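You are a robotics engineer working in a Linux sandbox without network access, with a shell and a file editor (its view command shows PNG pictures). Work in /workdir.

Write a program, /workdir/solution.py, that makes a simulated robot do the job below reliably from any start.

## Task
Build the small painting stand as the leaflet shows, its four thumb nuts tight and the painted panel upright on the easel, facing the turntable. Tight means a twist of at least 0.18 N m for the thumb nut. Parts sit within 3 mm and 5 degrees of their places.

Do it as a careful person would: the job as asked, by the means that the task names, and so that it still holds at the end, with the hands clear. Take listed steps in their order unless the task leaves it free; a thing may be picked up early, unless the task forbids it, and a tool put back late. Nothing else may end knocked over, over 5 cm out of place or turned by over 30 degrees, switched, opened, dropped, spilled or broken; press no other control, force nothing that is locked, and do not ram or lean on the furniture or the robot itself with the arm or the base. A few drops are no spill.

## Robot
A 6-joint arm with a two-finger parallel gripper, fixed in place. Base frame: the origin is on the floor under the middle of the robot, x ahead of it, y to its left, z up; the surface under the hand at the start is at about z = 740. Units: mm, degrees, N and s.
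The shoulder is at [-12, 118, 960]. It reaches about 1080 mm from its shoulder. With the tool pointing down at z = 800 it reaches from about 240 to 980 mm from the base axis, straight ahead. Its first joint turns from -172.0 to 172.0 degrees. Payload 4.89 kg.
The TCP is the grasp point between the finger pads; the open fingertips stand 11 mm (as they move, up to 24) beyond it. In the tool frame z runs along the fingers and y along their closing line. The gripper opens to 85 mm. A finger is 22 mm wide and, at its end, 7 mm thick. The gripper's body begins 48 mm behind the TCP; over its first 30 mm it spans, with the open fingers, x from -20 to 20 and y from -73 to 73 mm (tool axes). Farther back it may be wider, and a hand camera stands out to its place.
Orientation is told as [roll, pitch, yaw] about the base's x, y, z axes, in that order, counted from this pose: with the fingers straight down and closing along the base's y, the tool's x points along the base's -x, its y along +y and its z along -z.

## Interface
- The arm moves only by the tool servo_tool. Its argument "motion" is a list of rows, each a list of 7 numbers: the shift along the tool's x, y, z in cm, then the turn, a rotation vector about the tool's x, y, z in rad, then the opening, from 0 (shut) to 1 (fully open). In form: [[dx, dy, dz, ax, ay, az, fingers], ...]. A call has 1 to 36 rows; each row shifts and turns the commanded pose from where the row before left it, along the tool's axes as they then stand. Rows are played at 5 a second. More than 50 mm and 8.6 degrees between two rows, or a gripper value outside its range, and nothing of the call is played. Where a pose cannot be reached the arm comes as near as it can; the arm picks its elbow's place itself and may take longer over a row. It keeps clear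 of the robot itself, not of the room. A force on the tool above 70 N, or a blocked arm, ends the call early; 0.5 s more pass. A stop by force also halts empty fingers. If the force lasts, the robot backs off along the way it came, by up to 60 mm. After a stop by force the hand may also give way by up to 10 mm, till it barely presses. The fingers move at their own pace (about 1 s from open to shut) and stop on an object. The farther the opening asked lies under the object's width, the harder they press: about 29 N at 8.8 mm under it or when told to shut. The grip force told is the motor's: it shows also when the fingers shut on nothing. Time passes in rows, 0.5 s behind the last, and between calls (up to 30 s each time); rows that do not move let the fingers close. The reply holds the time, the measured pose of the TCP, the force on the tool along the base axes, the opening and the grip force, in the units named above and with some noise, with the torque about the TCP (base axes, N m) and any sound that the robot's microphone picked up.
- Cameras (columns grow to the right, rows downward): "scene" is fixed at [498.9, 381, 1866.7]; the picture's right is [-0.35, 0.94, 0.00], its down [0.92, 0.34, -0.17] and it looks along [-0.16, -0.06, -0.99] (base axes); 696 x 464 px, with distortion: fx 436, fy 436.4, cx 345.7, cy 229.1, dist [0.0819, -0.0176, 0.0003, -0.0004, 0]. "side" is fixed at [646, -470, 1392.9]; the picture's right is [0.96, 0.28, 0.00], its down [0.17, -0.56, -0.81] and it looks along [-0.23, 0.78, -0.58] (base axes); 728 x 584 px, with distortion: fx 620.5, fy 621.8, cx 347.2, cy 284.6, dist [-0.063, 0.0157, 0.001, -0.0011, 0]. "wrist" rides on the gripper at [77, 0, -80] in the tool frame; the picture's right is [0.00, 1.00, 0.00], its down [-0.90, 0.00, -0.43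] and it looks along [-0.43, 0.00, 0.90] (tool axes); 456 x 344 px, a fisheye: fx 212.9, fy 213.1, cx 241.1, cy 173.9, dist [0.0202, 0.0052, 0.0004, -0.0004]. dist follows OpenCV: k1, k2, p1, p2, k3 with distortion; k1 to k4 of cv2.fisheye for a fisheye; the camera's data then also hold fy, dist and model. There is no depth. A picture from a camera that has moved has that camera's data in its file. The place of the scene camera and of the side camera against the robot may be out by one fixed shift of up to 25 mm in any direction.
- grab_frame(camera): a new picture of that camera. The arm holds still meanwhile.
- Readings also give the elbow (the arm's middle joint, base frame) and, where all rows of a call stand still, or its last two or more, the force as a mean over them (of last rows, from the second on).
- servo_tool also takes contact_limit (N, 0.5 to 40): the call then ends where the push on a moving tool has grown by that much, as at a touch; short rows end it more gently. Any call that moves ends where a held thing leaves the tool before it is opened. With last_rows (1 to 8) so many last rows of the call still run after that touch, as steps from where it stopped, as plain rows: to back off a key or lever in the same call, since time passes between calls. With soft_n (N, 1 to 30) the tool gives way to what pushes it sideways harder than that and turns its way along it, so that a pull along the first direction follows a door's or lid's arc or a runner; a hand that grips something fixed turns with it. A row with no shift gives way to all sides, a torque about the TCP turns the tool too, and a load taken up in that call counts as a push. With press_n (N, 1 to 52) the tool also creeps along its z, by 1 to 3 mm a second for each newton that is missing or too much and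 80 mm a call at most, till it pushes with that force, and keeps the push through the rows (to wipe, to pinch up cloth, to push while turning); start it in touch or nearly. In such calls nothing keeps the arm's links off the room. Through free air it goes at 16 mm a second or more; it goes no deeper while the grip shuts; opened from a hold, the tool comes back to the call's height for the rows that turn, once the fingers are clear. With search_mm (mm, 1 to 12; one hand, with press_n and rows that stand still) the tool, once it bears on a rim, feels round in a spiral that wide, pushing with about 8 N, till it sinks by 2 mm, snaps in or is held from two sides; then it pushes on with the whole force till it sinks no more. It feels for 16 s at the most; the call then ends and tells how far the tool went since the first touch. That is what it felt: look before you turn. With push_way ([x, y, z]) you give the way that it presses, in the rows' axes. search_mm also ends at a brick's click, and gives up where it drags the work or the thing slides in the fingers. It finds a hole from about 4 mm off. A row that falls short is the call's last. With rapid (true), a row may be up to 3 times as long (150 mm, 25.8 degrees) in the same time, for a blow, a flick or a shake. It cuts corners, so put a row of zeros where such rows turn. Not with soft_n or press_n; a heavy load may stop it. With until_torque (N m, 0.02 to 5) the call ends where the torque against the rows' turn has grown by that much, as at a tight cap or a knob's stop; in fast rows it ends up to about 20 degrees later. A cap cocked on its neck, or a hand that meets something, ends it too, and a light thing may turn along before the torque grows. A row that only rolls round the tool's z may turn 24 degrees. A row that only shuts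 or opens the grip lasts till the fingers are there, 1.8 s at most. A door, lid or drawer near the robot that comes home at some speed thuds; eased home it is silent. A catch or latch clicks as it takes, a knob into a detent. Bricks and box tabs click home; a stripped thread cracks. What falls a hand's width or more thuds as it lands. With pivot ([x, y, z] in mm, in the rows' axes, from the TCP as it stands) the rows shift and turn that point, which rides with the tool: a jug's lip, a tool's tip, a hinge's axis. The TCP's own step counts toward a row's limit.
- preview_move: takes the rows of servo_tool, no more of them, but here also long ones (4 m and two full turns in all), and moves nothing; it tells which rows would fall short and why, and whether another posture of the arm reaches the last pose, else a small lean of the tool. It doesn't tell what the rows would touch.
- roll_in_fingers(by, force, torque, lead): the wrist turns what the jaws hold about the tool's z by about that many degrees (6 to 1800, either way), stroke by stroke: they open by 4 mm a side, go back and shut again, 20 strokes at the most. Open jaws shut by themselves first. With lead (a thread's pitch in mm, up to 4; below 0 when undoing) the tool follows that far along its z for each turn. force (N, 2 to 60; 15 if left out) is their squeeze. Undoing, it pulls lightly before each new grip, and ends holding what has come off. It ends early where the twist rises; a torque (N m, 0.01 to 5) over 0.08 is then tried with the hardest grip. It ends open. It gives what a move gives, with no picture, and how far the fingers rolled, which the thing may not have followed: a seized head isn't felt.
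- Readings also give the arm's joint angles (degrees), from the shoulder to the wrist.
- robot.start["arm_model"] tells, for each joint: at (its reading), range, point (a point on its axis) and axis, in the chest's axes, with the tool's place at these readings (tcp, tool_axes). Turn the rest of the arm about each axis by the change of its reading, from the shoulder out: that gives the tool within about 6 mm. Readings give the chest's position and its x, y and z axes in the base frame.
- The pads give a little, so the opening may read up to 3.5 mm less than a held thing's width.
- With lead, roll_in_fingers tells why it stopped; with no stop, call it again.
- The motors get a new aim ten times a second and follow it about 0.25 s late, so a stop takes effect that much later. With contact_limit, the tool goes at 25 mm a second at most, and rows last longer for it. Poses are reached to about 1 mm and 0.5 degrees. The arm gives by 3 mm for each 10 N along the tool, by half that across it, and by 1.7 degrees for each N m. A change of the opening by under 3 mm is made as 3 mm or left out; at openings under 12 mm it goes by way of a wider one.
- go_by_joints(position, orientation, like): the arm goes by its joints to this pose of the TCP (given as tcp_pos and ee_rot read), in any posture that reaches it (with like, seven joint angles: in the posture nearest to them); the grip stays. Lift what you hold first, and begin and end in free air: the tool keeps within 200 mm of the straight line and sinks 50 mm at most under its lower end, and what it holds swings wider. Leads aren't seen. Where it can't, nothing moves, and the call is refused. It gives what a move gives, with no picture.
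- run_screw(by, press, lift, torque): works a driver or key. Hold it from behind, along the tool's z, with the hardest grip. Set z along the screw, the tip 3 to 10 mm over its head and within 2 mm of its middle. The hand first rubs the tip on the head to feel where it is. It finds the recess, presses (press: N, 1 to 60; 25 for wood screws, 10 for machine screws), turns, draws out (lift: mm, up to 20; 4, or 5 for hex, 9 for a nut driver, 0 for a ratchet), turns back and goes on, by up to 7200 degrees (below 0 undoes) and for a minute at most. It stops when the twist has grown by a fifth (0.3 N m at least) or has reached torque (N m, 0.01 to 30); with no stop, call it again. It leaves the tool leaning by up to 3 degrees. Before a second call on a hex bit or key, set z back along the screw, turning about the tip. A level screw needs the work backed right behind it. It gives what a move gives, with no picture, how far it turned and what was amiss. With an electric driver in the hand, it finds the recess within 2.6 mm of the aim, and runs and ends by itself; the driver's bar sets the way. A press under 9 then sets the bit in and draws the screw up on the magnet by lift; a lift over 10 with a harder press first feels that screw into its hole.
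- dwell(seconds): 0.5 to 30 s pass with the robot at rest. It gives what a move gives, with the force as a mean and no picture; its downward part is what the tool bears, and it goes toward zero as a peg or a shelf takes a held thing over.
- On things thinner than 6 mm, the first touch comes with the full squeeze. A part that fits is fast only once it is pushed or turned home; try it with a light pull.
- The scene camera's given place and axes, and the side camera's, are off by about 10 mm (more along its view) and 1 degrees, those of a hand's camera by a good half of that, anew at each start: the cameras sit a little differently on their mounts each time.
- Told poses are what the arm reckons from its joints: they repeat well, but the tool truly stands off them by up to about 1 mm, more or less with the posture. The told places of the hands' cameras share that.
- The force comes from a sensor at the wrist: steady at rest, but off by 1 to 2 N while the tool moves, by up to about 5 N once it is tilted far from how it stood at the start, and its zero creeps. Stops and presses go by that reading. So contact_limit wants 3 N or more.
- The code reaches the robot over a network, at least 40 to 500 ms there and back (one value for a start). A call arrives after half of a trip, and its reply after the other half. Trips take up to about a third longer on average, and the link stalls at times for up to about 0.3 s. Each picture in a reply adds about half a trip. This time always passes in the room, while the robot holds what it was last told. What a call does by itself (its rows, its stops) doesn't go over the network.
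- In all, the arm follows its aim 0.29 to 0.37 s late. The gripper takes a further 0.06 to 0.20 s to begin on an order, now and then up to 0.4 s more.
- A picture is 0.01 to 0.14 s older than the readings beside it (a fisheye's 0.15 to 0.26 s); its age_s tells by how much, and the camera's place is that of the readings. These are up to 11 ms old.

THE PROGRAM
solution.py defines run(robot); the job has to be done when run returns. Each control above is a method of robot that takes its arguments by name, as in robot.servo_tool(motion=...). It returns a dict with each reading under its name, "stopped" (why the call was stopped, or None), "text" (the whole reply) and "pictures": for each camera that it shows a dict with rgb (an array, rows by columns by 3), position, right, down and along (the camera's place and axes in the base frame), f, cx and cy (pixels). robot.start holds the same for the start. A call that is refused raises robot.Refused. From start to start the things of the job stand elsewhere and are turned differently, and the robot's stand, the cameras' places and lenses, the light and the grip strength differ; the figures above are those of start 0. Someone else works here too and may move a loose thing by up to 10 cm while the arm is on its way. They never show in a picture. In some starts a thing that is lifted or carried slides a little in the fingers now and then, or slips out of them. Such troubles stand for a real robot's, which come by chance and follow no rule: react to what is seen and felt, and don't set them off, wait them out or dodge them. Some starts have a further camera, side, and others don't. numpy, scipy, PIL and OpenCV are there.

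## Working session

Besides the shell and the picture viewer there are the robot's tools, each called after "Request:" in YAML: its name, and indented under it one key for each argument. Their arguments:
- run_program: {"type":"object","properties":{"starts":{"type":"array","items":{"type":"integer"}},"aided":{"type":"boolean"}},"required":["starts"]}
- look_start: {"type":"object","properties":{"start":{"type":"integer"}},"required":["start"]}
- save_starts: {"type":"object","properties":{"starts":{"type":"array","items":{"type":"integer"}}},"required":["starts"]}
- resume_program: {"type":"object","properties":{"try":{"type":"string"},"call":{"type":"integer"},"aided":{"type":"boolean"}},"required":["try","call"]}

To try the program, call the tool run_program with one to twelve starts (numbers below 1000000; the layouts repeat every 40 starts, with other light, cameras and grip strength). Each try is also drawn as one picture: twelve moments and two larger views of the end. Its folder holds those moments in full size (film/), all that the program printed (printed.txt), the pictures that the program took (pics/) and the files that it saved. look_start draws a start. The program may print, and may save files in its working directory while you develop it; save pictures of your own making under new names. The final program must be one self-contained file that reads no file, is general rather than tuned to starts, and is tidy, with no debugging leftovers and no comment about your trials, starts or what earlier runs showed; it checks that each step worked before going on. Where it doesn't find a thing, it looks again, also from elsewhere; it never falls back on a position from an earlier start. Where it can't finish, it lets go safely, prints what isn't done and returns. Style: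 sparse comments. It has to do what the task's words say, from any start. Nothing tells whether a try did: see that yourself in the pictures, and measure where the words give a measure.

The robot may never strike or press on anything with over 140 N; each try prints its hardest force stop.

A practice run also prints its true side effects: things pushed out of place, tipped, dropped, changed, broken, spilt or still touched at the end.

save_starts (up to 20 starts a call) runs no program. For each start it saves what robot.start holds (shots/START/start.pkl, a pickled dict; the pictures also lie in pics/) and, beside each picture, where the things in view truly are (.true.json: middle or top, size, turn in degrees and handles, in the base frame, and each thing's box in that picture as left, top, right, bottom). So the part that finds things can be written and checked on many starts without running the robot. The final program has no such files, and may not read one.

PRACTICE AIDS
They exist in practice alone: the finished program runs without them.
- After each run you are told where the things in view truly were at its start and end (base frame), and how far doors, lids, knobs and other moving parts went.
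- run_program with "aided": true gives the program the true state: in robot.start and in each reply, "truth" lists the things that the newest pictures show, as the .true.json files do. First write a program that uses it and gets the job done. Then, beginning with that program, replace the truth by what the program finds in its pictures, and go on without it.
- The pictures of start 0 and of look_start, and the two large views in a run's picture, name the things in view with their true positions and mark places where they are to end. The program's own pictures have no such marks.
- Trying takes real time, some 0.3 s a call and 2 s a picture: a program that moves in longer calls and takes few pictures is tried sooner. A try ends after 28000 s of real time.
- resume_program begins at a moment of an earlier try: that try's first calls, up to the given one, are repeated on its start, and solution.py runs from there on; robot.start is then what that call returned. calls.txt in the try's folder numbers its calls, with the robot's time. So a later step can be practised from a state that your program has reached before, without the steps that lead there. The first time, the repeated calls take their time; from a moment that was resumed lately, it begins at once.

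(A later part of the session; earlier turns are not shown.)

View /workdir/tmp/a.png

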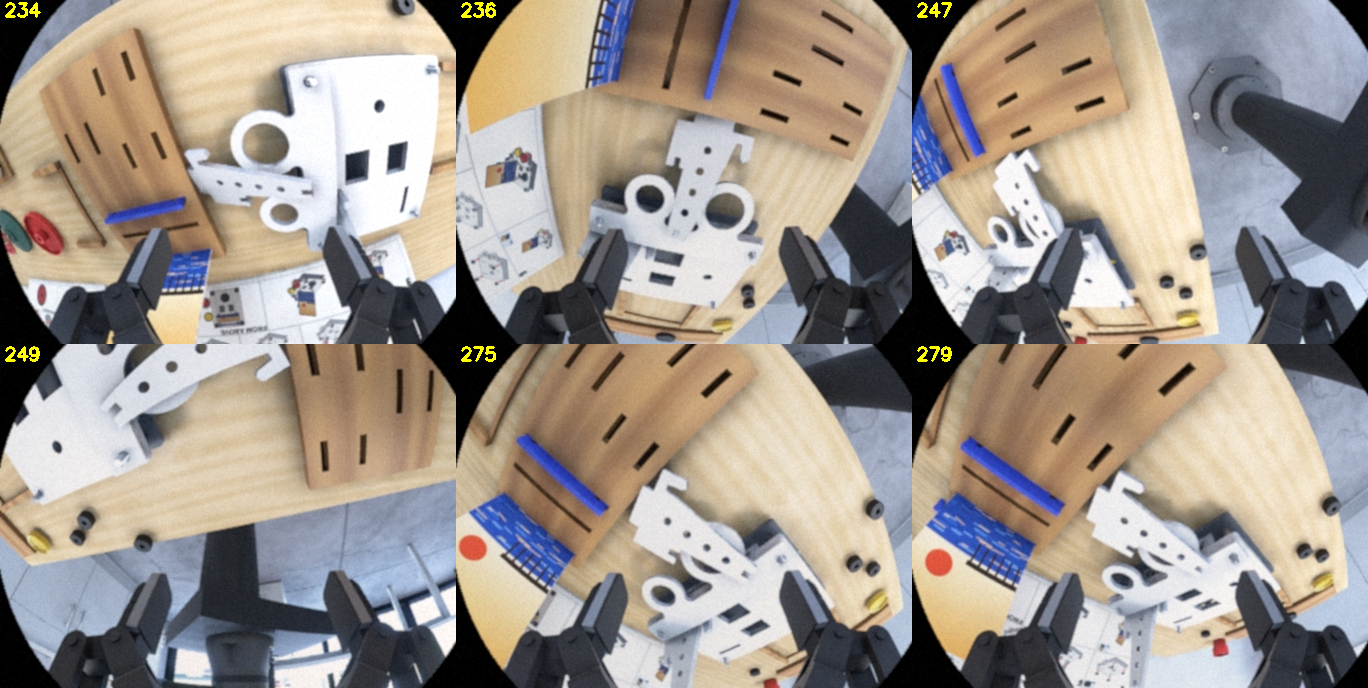

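```bash
cd /workdir && cat build.sh final.sh && wc -l src/*
```

```text
#!/bin/sh
# ./build.sh [extra file]  -> solution.py
cd /workdir
cat src/[a-y]_*.py $1 > solution.py
python3 -m py_compile solution.py
#!/bin/sh
# the program without debugging lines -> $1 (default solution.py)
cd /workdir
cat src/[a-y]_*.py | grep -v '#D$' > ${1:-solution.py}
python3 -m py_compile ${1:-solution.py}
   241 src/a_geom.py
    24 src/a_zdebug.py
    51 src/b_parts.py
    46 src/base0.py
    95 src/c_hand.py
    42 src/cam0.py
   255 src/d_vision.py
    71 src/e_scan.py
    69 src/f_room.py
   163 src/g_arm.py
   312 src/h_survey.py
   295 src/i_grips.py
    14 src/j_steps.py
   326 src/k_work.py
   284 src/m_job.py
  2288 total
```

```bash
cd /workdir && cat src/a_geom.py src/a_zdebug.py src/b_parts.py src/c_hand.py
```

```text
"""Builds the small painting stand: finds each part with the hand camera, fits it and checks it."""
import collections
import contextlib
import functools
import itertools

import cv2
import numpy as np
from scipy.spatial.transform import Rotation

cv2.setNumThreads(1)
X, Y, Z = np.eye(3)
SAME = np.eye(4)


# ---------------------------------------------------------------- geometry

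def unit(v):
    return v / (np.linalg.norm(v, axis=-1, keepdims=True) + 1e-12)


def turn(axis, degrees):
    return cv2.Rodrigues(np.asarray(axis, float) * np.radians(degrees))[0]


def pose(p=(0, 0, 0), R=None):
    T = SAME.copy()
    T[:3, 3] = p
    if R is not None:
        T[:3, :3] = R
    return T


def level(x, y, z, yaw=0.0):
    return pose((x, y, z), turn(Z, yaw))


def inv(T):
    return pose(-T[:3, :3].T @ T[:3, 3], T[:3, :3].T)


def apply(T, P):
    return np.asarray(P, float) @ T[..., :3, :3].swapaxes(-1, -2) + (T[:, None, :3, 3] if T.ndim > 2 else T[:3, 3])


def shifted(T, d):
    return pose(T[:3, 3] + d, T[:3, :3])


def from_twist(v):
    return pose(v[:3], turn(v[3:6], 1))


def to_twist(T):
    return np.r_[T[:3, 3], Rotation.from_matrix(T[:3, :3]).as_rotvec(degrees=True)]


def rigid(T):
    """The pose without the rounding errors that would grow from update to update."""
    return from_twist(to_twist(T))


def between(A, B, s):
    return A @ from_twist(to_twist(inv(A) @ B) * s)


def angle(a, b):
    return np.degrees(np.arccos(np.clip(unit(a) @ unit(b), -1, 1)))


def wrap(degrees):
    return (degrees + 180) % 360 - 180


def heading(v):
    return np.degrees(np.arctan2(v[1], v[0]))


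def aligning(a, b):
    """The smallest rotation that takes direction a to direction b."""
    axis = np.cross(a, b)
    if np.linalg.norm(axis) < 1e-6:
        axis = np.cross(a, X if abs(a[0]) < 0.9 else Y)
    return turn(unit(axis), angle(a, b))


def levelled(T):
    return pose(T[:3, 3], aligning(T[:3, 2], Z) @ T[:3, :3])


def rectangle(x, y, hx, hy):
    return [(x - hx, y - hy), (x + hx, y - hy), (x + hx, y + hy), (x - hx, y + hy)]


def arc(x, y, r, start=0, end=360):
    count = int(abs(end - start) / 360 * max(16, 2 * r)) + 1
    a = np.radians(np.linspace(start, end, count, endpoint=abs(end - start) < 360))
    return list(zip(x + r * np.cos(a), y + r * np.sin(a)))


def rounded(hx, hy, r):
    return (arc(hx - r, hy - r, r, 0, 90) + arc(r - hx, hy - r, r, 90, 180)
            + arc(r - hx, r - hy, r, 180, 270) + arc(hx - r, r - hy, r, 270, 360))


def ray_span(origins, rays, low, high):
    """Where rays enter and leave a box, as fractions of their length."""
    safe = np.where(np.abs(rays) < 1e-9, 1e-9, rays)
    a, b = (low - origins) / safe, (high - origins) / safe
    enter, leave = np.moveaxis(np.minimum(a, b), -1, 0), np.moveaxis(np.maximum(a, b), -1, 0)
    return functools.reduce(np.maximum, enter, 0), functools.reduce(np.minimum, leave, 1)


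# ---------------------------------------------------------------- solids

class Section:
    """Signed distance to a flat outline with holes."""

    def __init__(self, loops):
        outline = np.array(loops[0], float)
        self.cell = max(0.25, np.ptp(outline, axis=0).max() / 600)
        self.low, self.high = outline.min(0) - 12, outline.max(0) + 12
        mask = np.zeros(((self.high - self.low) / self.cell).astype(int)[::-1] + 2, np.uint8)
        cv2.fillPoly(mask, [np.round((np.array(l) - self.low) / self.cell).astype(np.int32) for l in loops], 1)
        self.grid = self.cell * (cv2.distanceTransform(1 - mask, cv2.DIST_L2, 5)
                                 - cv2.distanceTransform(mask, cv2.DIST_L2, 5) + mask)

    def distance(self, q):
        near = np.clip(q, self.low, self.high)
        i = np.round((near - self.low) / self.cell).astype(int)
        return self.grid[i[..., 1], i[..., 0]] + np.linalg.norm(q - near, axis=-1)


class Solid:
    """Edges carry a point, a tangent and the normals of the two faces that meet there."""
    round = False
    face_edges = False

    def finish(self, P, T, A, B):
        self.P, self.T, self.A, self.B = (np.vstack(v) for v in (P, T, A, B))
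        self.low, self.high = self.P.min(0) - 0.2, self.P.max(0) + 0.2
        self.middle = (self.low + self.high) / 2
        self.radius = np.linalg.norm(self.P - self.middle, axis=1).max()

    def edges(self, eye, outline=False):
        """Edge points facing the eye, their tangents and the way out of the solid."""
        a, b = (((eye - self.P) * N).sum(1) > 0 for N in (self.A, self.B))
        keep = a & self.main if self.face_edges and not outline else a != b
        return self.P[keep], self.T[keep], np.where(a[:, None], self.B, self.A)[keep]

    def far_edge(self, P):
        """The edge across the side face from a flat plate's top edge; the two are easily mistaken."""
        return P - 2 * (P @ self.axes[2] - self.mid)[:, None] * self.axes[2] if self.face_edges else P

    def hides(self, P, eye):
        rays = eye - P
        start, end = ray_span(P, rays, self.low, self.high)
        hit = end > start
        if not hit.any():
            return hit
        s = start[hit, None] + (end - start)[hit, None] * np.arange(0.02, 1, 0.04)
        hit[hit] = (self.distance(P[hit, None] + s[..., None] * rays[hit, None]) < -0.4).any(1)
        return hit


class Plate(Solid):
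    """An outline with holes, drawn out from w0 to w1; axes names where its u, v and w point."""

    def __init__(self, loops, w0, w1, axes=(X, Y, Z), face_edges=False, step=2.5):
        self.section, self.axes = Section(loops), np.array(axes)
        self.mid, self.half, self.face_edges = (w0 + w1) / 2, (w1 - w0) / 2, face_edges
        P, T, A, B, main = [], [], [], [], []

        def add(points, t, a, b, on_face):
            for store, v in zip((P, T, A, B), (points, t, a, b)):
                store.append(np.broadcast_to(v, points.shape) @ self.axes)
            main.extend([on_face] * len(points))

        for k, loop in enumerate(loops):
            loop = np.array(loop, float)
            if (cv2.contourArea(loop.astype(np.float32), True) > 0) != (k == 0):
                loop = loop[::-1]
            loop = np.c_[loop, np.zeros(len(loop))]
            sides = np.roll(loop, -1, 0) - loop
            normals = np.cross(unit(sides), Z)
            for i, (p, side) in enumerate(zip(loop, sides)):
                count = max(1, round(np.linalg.norm(side) / step))
                line = p + side * (np.arange(count)[:, None] + 0.5) / count
                add(line + w1 * Z, unit(side), Z, normals[i], True)
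                add(line + w0 * Z, unit(side), -Z, normals[i], True)
                if np.cross(normals[i - 1], normals[i])[2] > 0.5:
                    across = np.linspace(w0, w1, max(7, int((w1 - w0) / step)))[1:-1, None]
                    add(p + across * Z, Z, normals[i - 1], normals[i], False)
        self.main = np.array(main)
        self.finish(P, T, A, B)

    def distance(self, P):
        q = P @ self.axes.T
        a, b = self.section.distance(q[..., :2]), np.abs(q[..., 2] - self.mid) - self.half
        return np.minimum(np.maximum(a, b), 0) + np.hypot(np.maximum(a, 0), np.maximum(b, 0))


class Turned(Solid):
    """A profile of (radius, height) points, counter-clockwise, turned about z."""
    round = True

    def __init__(self, profile):
        self.section = Section([[(r or -9, z) for r, z in profile]])
        self.profile = np.array(profile, float)
        sides = unit(np.roll(self.profile, -1, 0) - self.profile)
        self.normals = np.c_[sides[:, 1], -sides[:, 0]]
        P, T, A, B = [], [], [], []
        for (r, z), n, m in zip(self.profile, np.roll(self.normals, 1, 0), self.normals):
            if r > 0 and n[0] * m[1] - n[1] * m[0] > 0.1:
                out = np.array([(x, y, 0) for x, y in arc(0, 0, 3 * r)]) / (3 * r)
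                out = out[::1 if r < 14 else 2]
                P.append(r * out + z * Z)
                T.append(np.cross(Z, out))
                A.append(n[0] * out + n[1] * Z)
                B.append(m[0] * out + m[1] * Z)
        self.finish(P, T, A, B)

    def edges(self, eye, outline=False):
        found = [super().edges(eye)]
        reach, way = np.hypot(*eye[:2]) + 1e-9, np.arctan2(eye[1], eye[0])
        for p, q, n in zip(self.profile, np.roll(self.profile, -1, 0), self.normals):
            cos = (p[0] * n[0] - (eye[2] - p[1]) * n[1]) / (reach * n[0]) if n[0] > 0.3 else 1
            if abs(cos) < 1:
                count = max(1, int(np.linalg.norm(q - p) / 2))
                line = p + (q - p) * (np.arange(count)[:, None] + 0.5) / count
                for a in way + np.arccos(cos) * np.array([1, -1]):
                    frame = np.array([(np.cos(a), np.sin(a), 0), Z])
                    found.append([line @ frame] + [np.tile(v @ frame, (count, 1)) for v in (unit(q - p), n)])
        return [np.vstack(v) for v in zip(*found)]

    def distance(self, P):
        return self.section.distance(np.stack([np.hypot(P[..., 0], P[..., 1]), P[..., 2]], -1))


def block(hx, hy, z0, z1, x=0, y=0):
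    return Plate([rectangle(x, y, hx, hy)], z0, z1, face_edges=True, step=5)
import time  #D
np.set_printoptions(suppress=True, precision=1, linewidth=200)  #D
CLOCK = [0.0, 0]  #D
def P6(T): return np.r_[T[:3, 3], Rotation.from_matrix(T[:3, :3]).as_euler('xyz', degrees=True)].round(1)  #D
def show(v):  #D
    if hasattr(v, 'matches'): return f'<{P6(v.pose)} d{v.change.round(1)} e{v.edge:.2f} c{v.colour:.2f} s{v.score:.2f} n{v.count}>'  #D
    if isinstance(v, np.ndarray) and v.shape == (4, 4): return str(P6(v))  #D
    return f'{v:.2f}' if isinstance(v, float) else ' '.join(str(v).split())  #D
def note(*a):  #D
    with open('log.txt', 'a') as f: f.write(f'{CLOCK[1]:3d} {CLOCK[0]:5.0f} ' + ' '.join(' '.join(show(v).split()) for v in a) + '\n')  #D
def said(r): return ' '.join(l for l in r['text'].split('\n') if not l.startswith(('time','tcp_','ee_','wrist_','gripper_','finger_','joint','elbow','chest','mean f')))[:330]  #D
import pickle  #D
CK = [0]  #D
def save(b, what):  #D
    m = b.arm.mount; note('STEP', CK[0], what, 'cpu', time.process_time())  #D
    pickle.dump(dict(things=[(t.kind, t.pose, [k for k, s in enumerate(STEPS) if s is t.seat]) for t in b.room.things], table=b.room.table, spots=b.room.spots, top=b.room.top, mount=(m.offsets, m.fix, m.doubt, m.gain), aim=b.arm.aim, opening=b.arm.opening, call=CLOCK[1]), open(f'ck{CK[0]}.pkl', 'wb')); CK[0] += 1  #D
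class Spy:  #D
    def __init__(s, r): s.r = r; s.start = r.start; s.Refused = r.Refused  #D
    def __getattr__(s, n):  #D
        def f(**k):  #D
            o = getattr(s.r, n)(**k); CLOCK[1] += 1; CLOCK[0] = o.get('time', CLOCK[0])  #D
            if 'sound' in o.get('text', '') or 'heard' in o.get('text', ''): note('SOUND', said(o))  #D
            return o  #D
        return f  #D


# ---------------------------------------------------------------- the kit
# The stand's frame lies on top of the base plate, with its front towards -y.

CORNERS = [(sx * 70, sy * 90) for sx in (1, -1) for sy in (1, -1)]
DECK_TOP, RING_TOP = 34, 40
THREAD, STUD = 6, 13  # how far the thread and the stud stand above a nut's seat
NUT_SEATS = [(x, y, RING_TOP if x > 0 else DECK_TOP) for x, y in CORNERS]
CHEEK_Y, EASEL_LEAN = 62.0, 12.0

RIB_OUTLINE = [(-72, 0), (-60, 0), (-60, -3.5), (-58.5, -5), (-31.5, -5), (-30, -3.5), (-30, 0), (30, 0),
               (30, -3.5), (31.5, -5), (58.5, -5), (60, -3.5), (60, 0), (72, 0), (72, 26), (-72, 26)]
CHEEK_OUTLINE = [(-40, 0), (-17, 0), (-17, -11), (-16, -12), (22, -12), (23, -11), (23, 0), (40, 0), (40, 48),
                 (34, 48), (32.2, 46), (32.2, 38), (25.6, 38), (25.6, 46), (23.8, 48), (21, 48), (21, 120),
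                 (15.6, 120), (13.8, 118), (13.8, 110), (7.2, 110), (7.2, 118), (5.4, 120), (0, 120), (-24.2, 10),
                 (-29.5, 10), (-30.7, 24), (-33.9, 27), (-40, 24)]
CHEEK_HOLES = [(1.7, 24), (3.7, 46), (5.7, 68), (7.7, 90), (10.5, 113), (28.9, 41), (-27, 13)]  # with its notches
BAR_OUTLINE = [(-62, 0), (-53.5, 0), (-51.3, 4), (-51.3, 10), (-44.7, 10), (-44.7, 4), (-42.5, 0), (42.5, 0),
               (44.7, 4), (44.7, 10), (51.3, 10), (51.3, 4), (53.5, 0), (62, 0), (62, 22), (-62, 22)]
RING_OUTLINE = ([(-16, -102), (15, -102), (15, -66), (18, -63), (22, -62)] + arc(46, -40, 32, -132, 132)
                + [(20, -18), (15, -14), (15, 13), (19, 16)] + arc(40, 40, 26, -128, 128)
                + [(19, 63), (15, 67), (15, 102), (-16, 102)])

SHAPES = {
    'base': Plate([rounded(85, 105, 6)] + [rectangle(x, y / 2, 3.3, 15.5) for x, y in CORNERS],
                  -8, 0, face_edges=True),
    'deck': Plate([rounded(85, 105, 6), arc(0, -58, 6.4)] + [arc(x, y, 4.6) for x, y in CORNERS]
                  + [rectangle(s * 26, 2, 14, 18) for s in (1, -1)]
                  + [rectangle(s * 48, 65, 3.3, 20.5) for s in (1, -1)], -8, 0, face_edges=True),
    'ring': Plate([RING_OUTLINE, arc(0, 90, 4.6), arc(0, -90, 4.6), arc(46, -40, 21.5), arc(40, 40, 15.4)],
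                  -6, 0, face_edges=True),
    'rib': Plate([RIB_OUTLINE], -3, 3, (Y, Z, X)),
    'cheek': Plate([CHEEK_OUTLINE], -3, 3, (Y, Z, X)),
    'bar': Plate([BAR_OUTLINE], -3, 3, (X, Z, -Y)),
    'panel': Plate([rectangle(0, 89, 63.5, 89)], -2, 2, (X, Z, -Y)),
    'nut': Turned([(4, 0), (9, 0), (9, 4), (12.9, 4), (12.9, 16), (4, 16)]),
    'cup': Turned([(0, 0), (18, 0), (21, 4), (21, 26), (24.9, 26), (24.9, 52), (0, 52)]),
    'dish': Turned([(0, 0), (13, 0), (15, 2), (15, 6), (25.5, 6), (25.5, 19), (0, 19)]),
    'turntable': Turned([(0, 0), (4.8, 0), (6, 1.2), (6, 8), (27, 8), (27, 20), (0, 20)]),
    'stud': Turned([(0, -DECK_TOP), (4, -DECK_TOP), (4, STUD), (0, STUD)]),
    'rack': Plate([rectangle(0, 0, 78, 152)] + [rectangle(0, y, 62.5, 3.3) for y in (42, 82)], -18, 0,
                  face_edges=True, step=4),
    'board': Plate([rectangle(0, 0, 43, 162)], -12, 0, face_edges=True, step=4),
    'deck rest': Plate([[(-75, -82), (75, -82), (75, -70), (-65, -70), (-65, 68), (75, 68), (75, 82), (-75, 82)]],
                       -22, -9, step=20),
    'ring rest': Plate([[(-36, -82), (48, -82), (48, -64), (-25, -64), (-25, 68), (48, 68), (48, 82), (-36, 82)]],
                       -20, -11, step=20),
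    'leaflet': Plate([rectangle(0, 151.5, 220, 151.5)], -1, 1, (X, Z, -Y), step=8),
    'wall': Plate([rectangle(0, 50, 900, 50)], 0, 900, step=200),
}


# ---------------------------------------------------------------- the robot's own body

DOWN = np.diag([-1.0, 1.0, -1.0])
CAMERA = pose((77, 0, -80), turn(Z, 90) @ turn(X, -25.5))
FULL_OPEN, WRIST = 85.0, 58.0
MAST = (24, 31, 42, 75, 90, 105, 130), (-45, -18, -15, -13, -7, -2, 6)  # how far the upper arm may lean back


def tip_reach(opening):
    return np.interp(opening, (0, 10, 25, 40, 54, 70, 85), (24.1, 24.3, 23.9, 22.6, 20.4, 16.4, 10.9))


def finger_boxes(opening):
    """The fingers and the palm as (low, high) boxes in the tool frame."""
    w, tip, spread = opening / 2, tip_reach(opening), opening / FULL_OPEN
    joint, knuckle = w + 23 + 8 * spread, 62 + 7 * spread
    side = [(8.5, w, w + 7.5, tip - 3, tip), (11, w, w + 7.5, tip - 8, tip - 3),
            (11, w, w + 13.5, tip - 40, tip - 8), (17, w, joint, tip - 54, tip - 38)]
    for s in (0.25, 0.5, 0.75, 1):
        outer, z = joint + s * (knuckle - joint), tip - 46 - s * (42 + 14 * spread)
        side.append((19, max(0, w * (1 - s) - 8), outer, z - 10, z + 9))
    boxes = [((-x, y0, z0), (x, y1, z1)) for x, y0, y1, z0, z1 in side]
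    boxes += [((-x, -y1, z0), (x, -y0, z1)) for x, y0, y1, z0, z1 in side]
    return np.array(boxes + [((-20, -50, -95), (20, 50, -48))], float)


def box_skin(low, high, step=6):
    axes = [np.linspace(a, b, int((b - a) / step) + 2) for a, b in zip(low, high)]
    P = np.stack(np.meshgrid(*axes), -1).reshape(-1, 3)
    return P[(np.isclose(P, low) | np.isclose(P, high)).any(1)]


HAND_BODY = np.vstack([box_skin((62, -21, -122), (104, 21, -73)), box_skin((35, -9, -135), (75, 9, -106)),
                       box_skin((-60, -25, -135), (-33, 25, -79)),
                       [(x, y, z) for x, y in arc(0, 0, 39) for z in range(-85, -200, -10)]])
HAND_SKINS = {}


def hand_skin(opening):
    key = round(opening)
    if key not in HAND_SKINS:
        HAND_SKINS[key] = np.vstack([box_skin(*box) for box in finger_boxes(key)] + [HAND_BODY])
    return HAND_SKINS[key]


def tool_pose(tcp, yaw, lean=0.0):
    """The hand pointing down, its camera behind it as seen along yaw; lean swings the fingers forward."""
    return pose(tcp, turn(Z, yaw) @ turn(Y, -lean) @ DOWN)


class Linkage:
    """Joint angles and wrist places for a tool pose, in the posture that the arm starts in."""

    def __init__(self, start):
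        model = start['arm_model']
        p = np.array(model['point'], float)
        side = np.array(model['axis'][1], float)
        self.foot = p[0] + start['chest position']
        self.upper, self.fore = (np.linalg.norm(d - (d @ side) * side) for d in (p[3] - p[1], p[4] - p[3]))
        self.offset, self.wrist_offset = (p[5] - p[0]) @ side, (p[5] - p[4]) @ side
        self.wrist = abs((p[6] - p[5]) @ model['axis'][5])
        self.hand = (np.array(model['tcp']) - p[5]) @ model['axis'][6]
        self.limits = np.array(model['range'], float)[[0, 1, 3, 4, 5, 6]]

    def solve(self, T, margin=4):
        """Returns (joint angles, points along the wrist and forearm), or None where out of reach."""
        along = T[:3, 2]
        w3 = T[:3, 3] - self.hand * along - self.foot
        radius = np.hypot(*w3[:2])
        if radius < self.offset + 60:
            return None
        q1 = heading(w3) - np.degrees(np.arcsin(self.offset / radius))
        out, side = turn(Z, q1).T[:2]
        q5 = angle(side, along)
        axis = unit(np.cross(along, side))
        w2 = w3 - self.wrist * axis
        r, h = w2 @ out, w2[2]
        cos = (r * r + h * h - self.upper ** 2 - self.fore ** 2) / (2 * self.upper * self.fore)
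        if not -1 < cos < np.cos(np.radians(14)) or not 22 < q5 < 158:
            return None
        q3 = np.arccos(cos)
        q2 = np.arctan2(r, h) - np.arctan2(self.fore * np.sin(q3), self.upper + self.fore * np.cos(q3))
        q4 = q2 + q3 + np.arctan2(axis[2], axis @ out)
        q6 = np.arctan2(np.cross(axis, -T[:3, 0]) @ along, axis @ -T[:3, 0])
        q = np.r_[q1, np.degrees([q2, q3, q4]), q5, np.degrees(q6)]
        if (q < self.limits[:, 0] + margin).any() or (q > self.limits[:, 1] - margin).any():
            return None
        if q[2] > 156 or q[1] < np.interp(q1, *MAST):
            return None
        w1 = w2 - self.wrist_offset * side
        elbow = self.upper * (np.sin(q2) * out + np.cos(q2) * Z)
        links = [w3, w3 - 30 * along, w2, w2 - 30 * axis, (w1 + w2) / 2, w1, w1 - 30 * side]
        return q, self.foot + np.array(links + [w1 + (elbow - w1) * s for s in (0.2, 0.4, 0.6)])
```

```bash
cd /workdir && cat src/d_vision.py src/e_scan.py src/f_room.py
```

```text
# ---------------------------------------------------------------- pictures

WOOD = np.array([215.0, 195.0, 155.0])
COLOURS = {'base': 'steel', 'deck': 'pale', 'ring': 'pale', 'rib': 'metal', 'cheek': 'metal', 'bar': 'blue',
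           'panel': 'paint', 'nut': 'dark', 'turntable': 'dark', 'cup': 'red', 'dish': 'yellow', 'rack': 'brown',
           'board': 'brown', 'leaflet': 'pale'}
FAINT = ('cheek', 'panel')  # their colours hardly stand out from what is behind them


def ramp(value, low, high):
    return np.clip((value - low) / (high - low), 0, 1)


def tints(rgb):
    """The well-lit pixels, and how their colours depart from the table top's usual one."""
    pixels = rgb[::2, ::2].reshape(-1, 3) + 1.0
    pixels = pixels[(pixels[:, 1] > 90) & (pixels[:, 0] < 254)]
    return pixels, np.diff(np.log(pixels / WOOD), axis=1)


def colour_maps(rgb, gain):
    """How well each pixel fits each of the kit's colours, from 0 to 1."""
    r, g, b = np.moveaxis(cv2.GaussianBlur(rgb.astype(np.float32), (0, 0), 0.6) * gain + 4, -1, 0)
    burnt = ramp(rgb.min(-1).astype(np.float32), 235, 250)
    top, cool = np.maximum(np.maximum(r, g), b), b / r
    grey = ramp(cool, 0.82, 0.96) * ramp(cool, 1.75, 1.5)
    maps = {'blue': ramp(b / np.maximum(r, g), 1.35, 1.8) * ramp(b, 45, 70),
            'red': ramp(r / g, 1.45, 1.9) * ramp(b / g, 0.6, 0.8),
            'yellow': ramp(g / b, 1.45, 1.9) * ramp(g / r, 0.7, 0.8) * ramp(g, 90, 130),
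            'dark': ramp(top, 205, 150) * np.maximum(grey, ramp(top, 135, 95) * ramp(cool, 0.7, 0.88) * (cool < 1)),
            'steel': ramp(cool, 0.95, 1.1) * ramp(cool, 1.8, 1.55) * ramp(g, 205, 170) * ramp(g, 45, 65),
            'pale': np.maximum(grey * ramp(g, 145, 180), burnt),
            'metal': np.maximum(grey * ramp(cool, 1.23, 1.13) * ramp(g, 70, 100), burnt),
            'brown': ramp(g / r, 0.88, 0.84) * ramp(g / r, 0.55, 0.62) * ramp(b / g, 0.95, 0.88)}
    maps['paint'] = np.maximum.reduce([maps['blue'], maps['yellow'], maps['pale']])
    maps['wood'] = ramp(cool, 0.92, 0.84) * ramp(g / r, 0.83, 0.87) * ramp(g / b, 1.6, 1.45) * ramp(g, 80, 110)
    maps['hole'] = ramp(cv2.GaussianBlur(g, (0, 0), 4) / g, 1.02, 1.3)
    return {name: m.astype(np.float32) for name, m in maps.items()}


def sample(image, uv):
    uv = uv.astype(np.float32)
    return cv2.remap(image, uv[..., 0], uv[..., 1], cv2.INTER_LINEAR, borderMode=cv2.BORDER_REPLICATE)


class Mount:
    """The hand camera's errors: its told place against the arm's readings, its seat on the hand, its colours."""

    def __init__(self, rgb):
        self.offsets, self.fix, self.doubt, self.gain = [], np.eye(4), 9.0, np.ones(3)
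        bins = np.linspace(-0.2, 0.2, 41)
        counts = cv2.GaussianBlur(np.histogram2d(*tints(rgb)[1].T, bins)[0], (0, 0), 2, borderType=cv2.BORDER_CONSTANT)
        self.cast = bins[list(np.unravel_index(counts.argmax(), counts.shape))] + 0.005

    def balance(self, rgb):
        """Per-channel gain that brings the table top to its usual colour; the last one if little of it shows."""
        pixels, tint = tints(rgb)
        wood = (np.abs(tint - self.cast) < 0.05).all(1)
        if wood.sum() > 600:
            self.gain = WOOD / np.median(pixels[wood], axis=0)
        return self.gain


def camera_pose(picture):
    u, _, v = np.linalg.svd(np.array([picture[k] for k in ('right', 'down', 'along')], float).T)
    return pose(picture['position'], u @ v)


class View:
    """One picture of the hand's fisheye camera."""

    def __init__(self, picture, mount, opening):
        self.mount, self.fingers, self.rgb = mount, finger_boxes(opening), picture['rgb']
        self.told = shifted(camera_pose(picture), -np.median(mount.offsets, axis=0))
        self.tool = self.told @ inv(CAMERA)
        self.focal, self.centre = np.array([picture['f'], picture['fy']]), np.array([picture['cx'], picture['cy']])
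        self.bend = np.r_[np.array(picture['dist'], float)[::-1], 1]
        self.maps = colour_maps(self.rgb, mount.balance(self.rgb))
        self.light = cv2.GaussianBlur((self.rgb.astype(np.float32) / 255) ** 2.2, (0, 0), 0.5)

    @property
    def camera(self):
        return self.told @ self.mount.fix

    def project(self, P, camera=None):
        camera = self.camera if camera is None else camera
        x, y, z = np.tensordot(camera[:3, :3].T, P - camera[:3, 3], (1, -1))
        r = np.sqrt(x * x + y * y) + 1e-9
        t = np.arctan2(r, z)
        scale = t * np.polyval(self.bend, t * t) / r
        return np.stack([x * scale * self.focal[0] + self.centre[0], y * scale * self.focal[1] + self.centre[1]], -1)

    def ray(self, uv):
        m = (uv - self.centre) / self.focal
        r = t = np.linalg.norm(m, axis=-1, keepdims=True) + 1e-9
        for _ in range(6):
            t = r / np.polyval(self.bend, t * t)
        return np.concatenate([m / r * np.sin(t), np.cos(t)], -1) @ self.camera[:3, :3].T

    def shows(self, P, others=()):
        """Which points lie in the picture and aren't behind the fingers or the other (shape, pose) things."""
        uv, eye = self.project(P), self.camera[:3, 3]
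        height, width = self.rgb.shape[:2]
        seen = ((uv > 3).all(1) & (uv[:, 0] < width - 4) & (uv[:, 1] < height - 4)
                & (np.linalg.norm(uv - self.centre, axis=1) < 1.08 * self.focal[0]))
        if not seen.any():
            return seen
        local, lens = apply(inv(self.tool), P), apply(inv(self.tool), eye)
        behind = seen & (local[:, 0] - lens[0] < (20 - lens[0]) / (35 - lens[2]) * (local[:, 2] - lens[2]))
        if behind.any():
            low, high = self.fingers[:, 0] - self.mount.doubt, self.fingers[:, 1] + self.mount.doubt
            start, end = ray_span(local[behind, None], lens - local[behind, None], low, high)
            seen[behind] = ~(end > start).any(1)
        middle = P.mean(0)
        ray, spread = middle - eye, np.linalg.norm(P - middle, axis=1).max()
        for shape, T in others:
            offset = T[:3, :3] @ shape.middle + T[:3, 3] - eye
            offset -= ray * min(1, max(0, offset @ ray / (ray @ ray)))
            if offset @ offset < (spread + shape.radius) ** 2 and seen.any():
                seen[seen] = ~shape.hides(apply(inv(T), P[seen]), apply(inv(T), eye))
        return seen

    def clear(self):
        """Where the picture shows the room and not the hand, at a quarter of its size."""
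        height, width = self.rgb.shape[:2]
        uv = np.dstack(np.meshgrid(np.arange(0, width + 3, 4.0), np.arange(0, height + 3, 4.0)))
        P = self.camera[:3, 3] + 400 * self.ray(uv)
        return self.shows(P.reshape(-1, 3)).reshape(uv.shape[:2]).astype(np.float32)

    def match(self, kind, T, reach, others=()):
        """Looks across each visible edge of the model for the edge in the picture, up to reach pixels away."""
        shape, rough = SHAPES[kind], reach > 3
        P, along, out = shape.edges(apply(inv(T), self.camera[:3, 3]))
        seen = self.shows(apply(T, P), [(shape, T), *others])
        P, along, out = P[seen], along[seen], out[seen]
        if not len(P):
            return Matches(self, P, *np.zeros((2, 0, 2)), *np.zeros((3, 0)))
        uv, ahead, aside, below = self.project(apply(T, [P, P + 0.1 * along, P + 0.1 * out, shape.far_edge(P)]))
        t = unit(ahead - uv)
        n = t[:, ::-1] * (-1, 1)
        n *= np.where(((aside - uv) * n).sum(1) < 0, -1, 1)[:, None]
        s = np.arange(-reach - 3, reach + 3.1, 0.5)
        line = uv[:, None] + s[:, None] * n[:, None]
        own = sample(self.maps[COLOURS[kind]], line)
        s = s[5:-5]
        step = (own[:, :-10] + own[:, 2:-8] + own[:, 3:-7] - own[:, 7:-3] - own[:, 8:-2] - own[:, 10:]) / 3
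        if rough:
            strength = contrast = np.maximum(step, 0)
            rank = strength
        else:
            light = sum(sample(self.light, line + k * t[:, None]) for k in (-0.8, 0, 0.8))
            strength = np.linalg.norm(light[:, 6:-4] - light[:, 4:-6], axis=2)
            contrast = 2.5 * strength / (np.linalg.norm(light[:, 5:-5], axis=2) + 0.15)
            rank = np.sqrt(contrast) * (0.4 + np.clip(step, -0.3, 1))
            side_face = ((below - uv) * n).sum(1, keepdims=True)
            rank[(side_face > 1) & (s > np.maximum(0.55 * side_face, 1))] = 0
        peak = np.zeros_like(rank, bool)
        peak[:, 1:-1] = (strength[:, 1:-1] >= strength[:, 2:]) & (strength[:, 1:-1] > strength[:, :-2])
        k = np.argmax(peak * rank * np.exp(-0.5 * (s / (1.2 * reach)) ** 2), axis=1).clip(1, len(s) - 2)
        i = np.arange(len(k))
        a, b, c = strength[i, k - 1], strength[i, k], strength[i, k + 1]
        off = s[k] + 0.5 * np.clip(0.5 * (a - c) / np.minimum(a - 2 * b + c, -1e-6), -1, 1)
        weight = (peak & (rank > 0))[i, k] * ramp(contrast[i, k], 0.12, 0.5)
        return Matches(self, P, uv + off[:, None] * n, n, weight, off, step[:, len(s) // 2])


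class Matches:
    def __init__(self, view, P, uv, normal, weight, off, step):
        self.view, self.P, self.uv, self.normal = view, P, uv, normal
        self.weight, self.off, self.step = weight, off, step

    def errors(self, T, camera=None):
        return ((self.view.project(apply(T, self.P), camera) - self.uv) * self.normal).sum(-1)


def nudged(x):
    return x + 1e-3 * np.eye(len(x) + 1, len(x), -1)


def descend(errors, weight, x, sigma, scale):
    """A robust Gauss-Newton step from the errors at nudged(x); x is held towards zero with the spread sigma."""
    hold = 1 / np.maximum(np.asarray(sigma, float), 1e-3) ** 2
    J, step = (errors[1:] - errors[0]).T / 1e-3, np.zeros(len(x))
    for _ in range(4):
        w = weight / (1 + ((errors[0] + J @ step) / scale) ** 2) / max(0.6, 1.5 * scale) ** 2
        step = -np.linalg.solve(J.T @ (J * w[:, None]) + np.diag(hold), J.T @ (w * errors[0]) + hold * x)
    return x + step


def agreement(matches):
    """The share of the model's edges that the pictures bear out, by sharp edges and by colour."""
    count = sum(len(m.P) for m in matches)
    if count < 8:
        return 0.0, 0.0
    return (sum((np.sqrt(m.weight) * ramp(np.abs(m.off), 1.3, 0.6)).sum() for m in matches) / count,
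            sum(m.step.sum() for m in matches) / count)


class Fit:
    """Moves a model until its edges lie on those in the views; sigma is its freedom in the frame about."""

    def __init__(self, kind, T, views, sigma, reaches=(3, 2, 1.5), others=(), about=None):
        about = pose(apply(T, SHAPES[kind].middle)) if about is None else about
        rest, x = inv(about) @ T, np.zeros(6)

        def placed(v):
            return about @ from_twist(v) @ rest

        for reach in reaches if views else ():
            matches = [view.match(kind, placed(x), reach, others) for view in views]
            poses = np.array([placed(v) for v in nudged(x)])
            x = descend(np.hstack([m.errors(poses) for m in matches]), np.hstack([m.weight for m in matches]), x,
                        sigma, reach / 4)
        self.kind, self.pose, self.change = kind, placed(x), x
        self.matches = [view.match(kind, self.pose, 1.5, others) for view in views]
        self.count = sum(len(m.P) for m in self.matches)
        self.edge, self.colour = agreement(self.matches)
        self.score = (self.edge + self.colour) / 2


def nearest(views, p, count):
    shown = [view for view in views if view.shows(p + 20 * np.r_[np.eye(3), -np.eye(3)]).any()]
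    return sorted(shown, key=lambda view: np.linalg.norm(view.camera[:3, 3] - p))[:count]


def calibrate(mount, bodies, views):
    """Finds the camera's true place on the hand from level (kind, pose) bodies; returns their poses."""
    free = np.array([30, 30, 30, 0, 0, 10.0])

    def unpack(v):
        return from_twist(v[:6]), [T @ from_twist(v[6 * k + 6:6 * k + 12]) for k, (_, T) in enumerate(bodies)]

    def errors(v):
        fix, poses = unpack(v)
        return np.concatenate([m.errors(poses[k], m.view.told @ fix) for k, m in matches])

    x, sigma = np.zeros(6 + 6 * len(bodies)), np.r_[[8] * 3, [0.8] * 3, np.tile(free, len(bodies))]
    matches = []
    for k, (kind, T) in enumerate(bodies):
        for view in nearest(views, T[:3, 3], 11 if kind == 'base' else 8):
            fit = Fit(kind, T, [view], (15, 15, 15, 1.5, 1.5, 5), (12, 8, 5, 3, 2))
            if fit.edge > 0.6:
                matches.append((k, fit.matches[0]))
    for scale, reach in ((5, 0), (2, 0), (0.7, 0), (0.5, 2.5), (0.4, 1.5)):
        if reach:
            mount.fix, poses = unpack(x)
            mount.doubt = 2.0
            matches = [(k, m.view.match(bodies[k][0], poses[k], reach)) for k, m in matches]
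        x = descend(np.array([errors(v) for v in nudged(x)]), np.hstack([m.weight for _, m in matches]), x, sigma,
                    scale)
    mount.fix, poses = unpack(x)
    return poses, agreement([m for _, m in matches])[0]


# ---------------------------------------------------------------- searching the table

UPRIGHT, INVERTED, ON_SIDE = np.eye(3), turn(X, 180), turn(X, 90)
RESTS = {'rib': [UPRIGHT, turn(Y, 90), turn(Y, -90), INVERTED], 'cheek': [turn(Y, 90), turn(Y, -90)],
         'bar': [UPRIGHT, ON_SIDE, INVERTED], 'panel': [ON_SIDE, ON_SIDE.T], 'ring': [UPRIGHT, INVERTED],
         'leaflet': [turn(X, -30)]}
RESTS.update({kind: [UPRIGHT, ON_SIDE, INVERTED] for kind in ('nut', 'cup', 'dish', 'turntable')})


def resting(kind, R, x, y, floor):
    """The pose of a part turned by R, its middle over (x, y) and its lowest point on the floor."""
    shape = SHAPES[kind]
    middle = R @ shape.middle
    return pose((x - middle[0], y - middle[1], floor - (shape.P @ R[2]).min()), R)


class Chart:
    """The views' colours, laid out on level planes round a centre."""

    def __init__(self, views, centre, reach, cell=2.0):
        self.views, self.cell, self.layers = views, cell, {}
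        steps = np.arange(-reach, reach + 1, cell)
        self.grid = np.dstack(np.meshgrid(centre[0] + steps, centre[1] + steps))

    def layer(self, colour, z):
        if (colour, z) not in self.layers:
            P = np.dstack([self.grid, np.full(self.grid.shape[:2], z)])
            total = count = 0
            for view in self.views:
                uv = view.project(P)
                seen = sample(view.clear, uv / 4)
                total, count = total + seen * sample(view.maps[colour], uv), count + seen
            self.layers[colour, z] = total / np.maximum(count, 0.5), np.minimum(2 * count, 1)
        return self.layers[colour, z]

    def stencil(self, kind, T):
        """What the part covers as seen from above, and a band round that."""
        shape = SHAPES[kind]
        half = int((shape.radius + 14) / self.cell)
        steps = np.arange(-half, half + 1) * self.cell
        heights = apply(T, shape.P)[:, 2]
        P = np.stack(np.meshgrid(steps, steps, np.linspace(heights.min() + 1, heights.max() - 1, 7)), -1)
        inside = (shape.distance(apply(inv(T), P)).min(-1) < 0.5).astype(np.uint8)
        away = cv2.distanceTransform(1 - inside, cv2.DIST_L2, 3) * self.cell
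        return inside.astype(np.float32), ((away > 4) & (away < 13)).astype(np.float32)

    def peaks(self, kind, R, floor, count, stencils=None, height=None, colour=None):
        """The places and turns where the part's outline suits the colours best, as (score, pose)."""
        shape, T = SHAPES[kind], resting(kind, R, 0, 0, floor)
        value, seen = self.layer(colour or COLOURS[kind], round(height or apply(T, shape.middle)[2]))
        stencils = stencils or self.stencil(kind, T)
        half = len(stencils[0]) // 2
        turns = 1 if shape.round and abs(R[2, 2]) > 0.9 else int(np.clip(shape.radius / 2, 8, 36)) * 2
        best, best_yaw = np.zeros_like(value), np.zeros_like(value)
        for yaw in np.arange(turns) * 360 / turns:
            spin = cv2.getRotationMatrix2D((half, half), -yaw, 1)
            inside, band = (cv2.warpAffine(s, spin, s.shape) for s in stencils)
            kernel = inside / inside.sum() - band / band.sum()
            score = cv2.filter2D(value - 0.5 * seen, -1, kernel, borderType=cv2.BORDER_CONSTANT)
            best_yaw[score > best] = yaw
            best = np.maximum(best, score)
        found = []
        for _ in range(count):
            row, column = np.unravel_index(np.argmax(best), best.shape)
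            if best[row, column] < 0.18:
                break
            found.append((best[row, column], level(*self.grid[row, column], 0, best_yaw[row, column]) @ T))
            cv2.circle(best, (int(column), int(row)), int(max(16, shape.radius / 3) / self.cell), 0, -1)
        return found


# ---------------------------------------------------------------- what stands on the table

class Trouble(Exception):
    """A step didn't go as planned."""


class Thing:
    def __init__(self, kind, T):
        self.kind, self.shape, self.pose = kind, SHAPES[kind], T
        self.seat, self.tries, self.failed_grips = None, 0, []

    @property
    def middle(self):
        return apply(self.pose, self.shape.middle)


class Room:
    def __init__(self, table):
        self.table, self.top, self.things, self.spots = table, None, [], np.zeros((0, 3))

    def add(self, kind, T):
        self.things.append(Thing(kind, T))
        return self.things[-1]

    def all(self, *kinds):
        return [thing for thing in self.things if thing.kind in kinds]

    def solids(self, *without):
        things = [thing for thing in self.things if thing not in without]
        return ([(thing.shape, thing.pose) for thing in things]
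                + [(SHAPES['stud'], thing.pose @ pose(p)) for thing in things if thing.kind == 'base'
                   for p in NUT_SEATS])

    def sway(self, *without):
        """Where the panel may have rocked to in its slot of the rack."""
        return [(thing.shape, levelled(thing.pose) @ pose(R=turn(X, lean))) for thing in self.all('panel')
                if thing not in without and not thing.seat and thing.pose[2, 2] > 0.98 for lean in (-5, 5)]

    def over_table(self, P, margin=0):
        axes, low, high = self.top
        return ((P[..., :2] @ axes > low + margin) & (P[..., :2] @ axes < high - margin)).all(-1)

    def floor(self, p, *without):
        """The height of what a small thing at p would stand on."""
        tops = [thing.pose[2, 3] for thing in self.all('base', 'deck', 'rack', 'board') if thing not in without
                and (np.abs(apply(inv(thing.pose), p)[:2]) < thing.shape.high[:2]).all()]
        return max(tops, default=self.table)


class Obstacles:
    def __init__(self, solids, table=-np.inf):
        self.solids, self.table = [(shape, inv(T)) for shape, T in solids], table
        corners = [apply(T, list(itertools.product(*zip(shape.low, shape.high)))) for shape, T in solids]
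        self.low = np.array([c.min(0) for c in corners]).reshape(-1, 3)
        self.high = np.array([c.max(0) for c in corners]).reshape(-1, 3)

    def gap(self, P, limit=25.0):
        """The least distance of the points from any obstacle, up to limit."""
        gap = min(limit, P[:, 2].min() - self.table)
        near = ((self.low < P.max(0) + limit) & (self.high > P.min(0) - limit)).all(1)
        for k in np.flatnonzero(near):
            shape, to_shape = self.solids[k]
            q, pad = apply(to_shape, P), max(gap, 0)
            q = q[((q > shape.low - pad) & (q < shape.high + pad)).all(1)]
            if len(q):
                gap = min(gap, shape.distance(q).min())
        return gap
```

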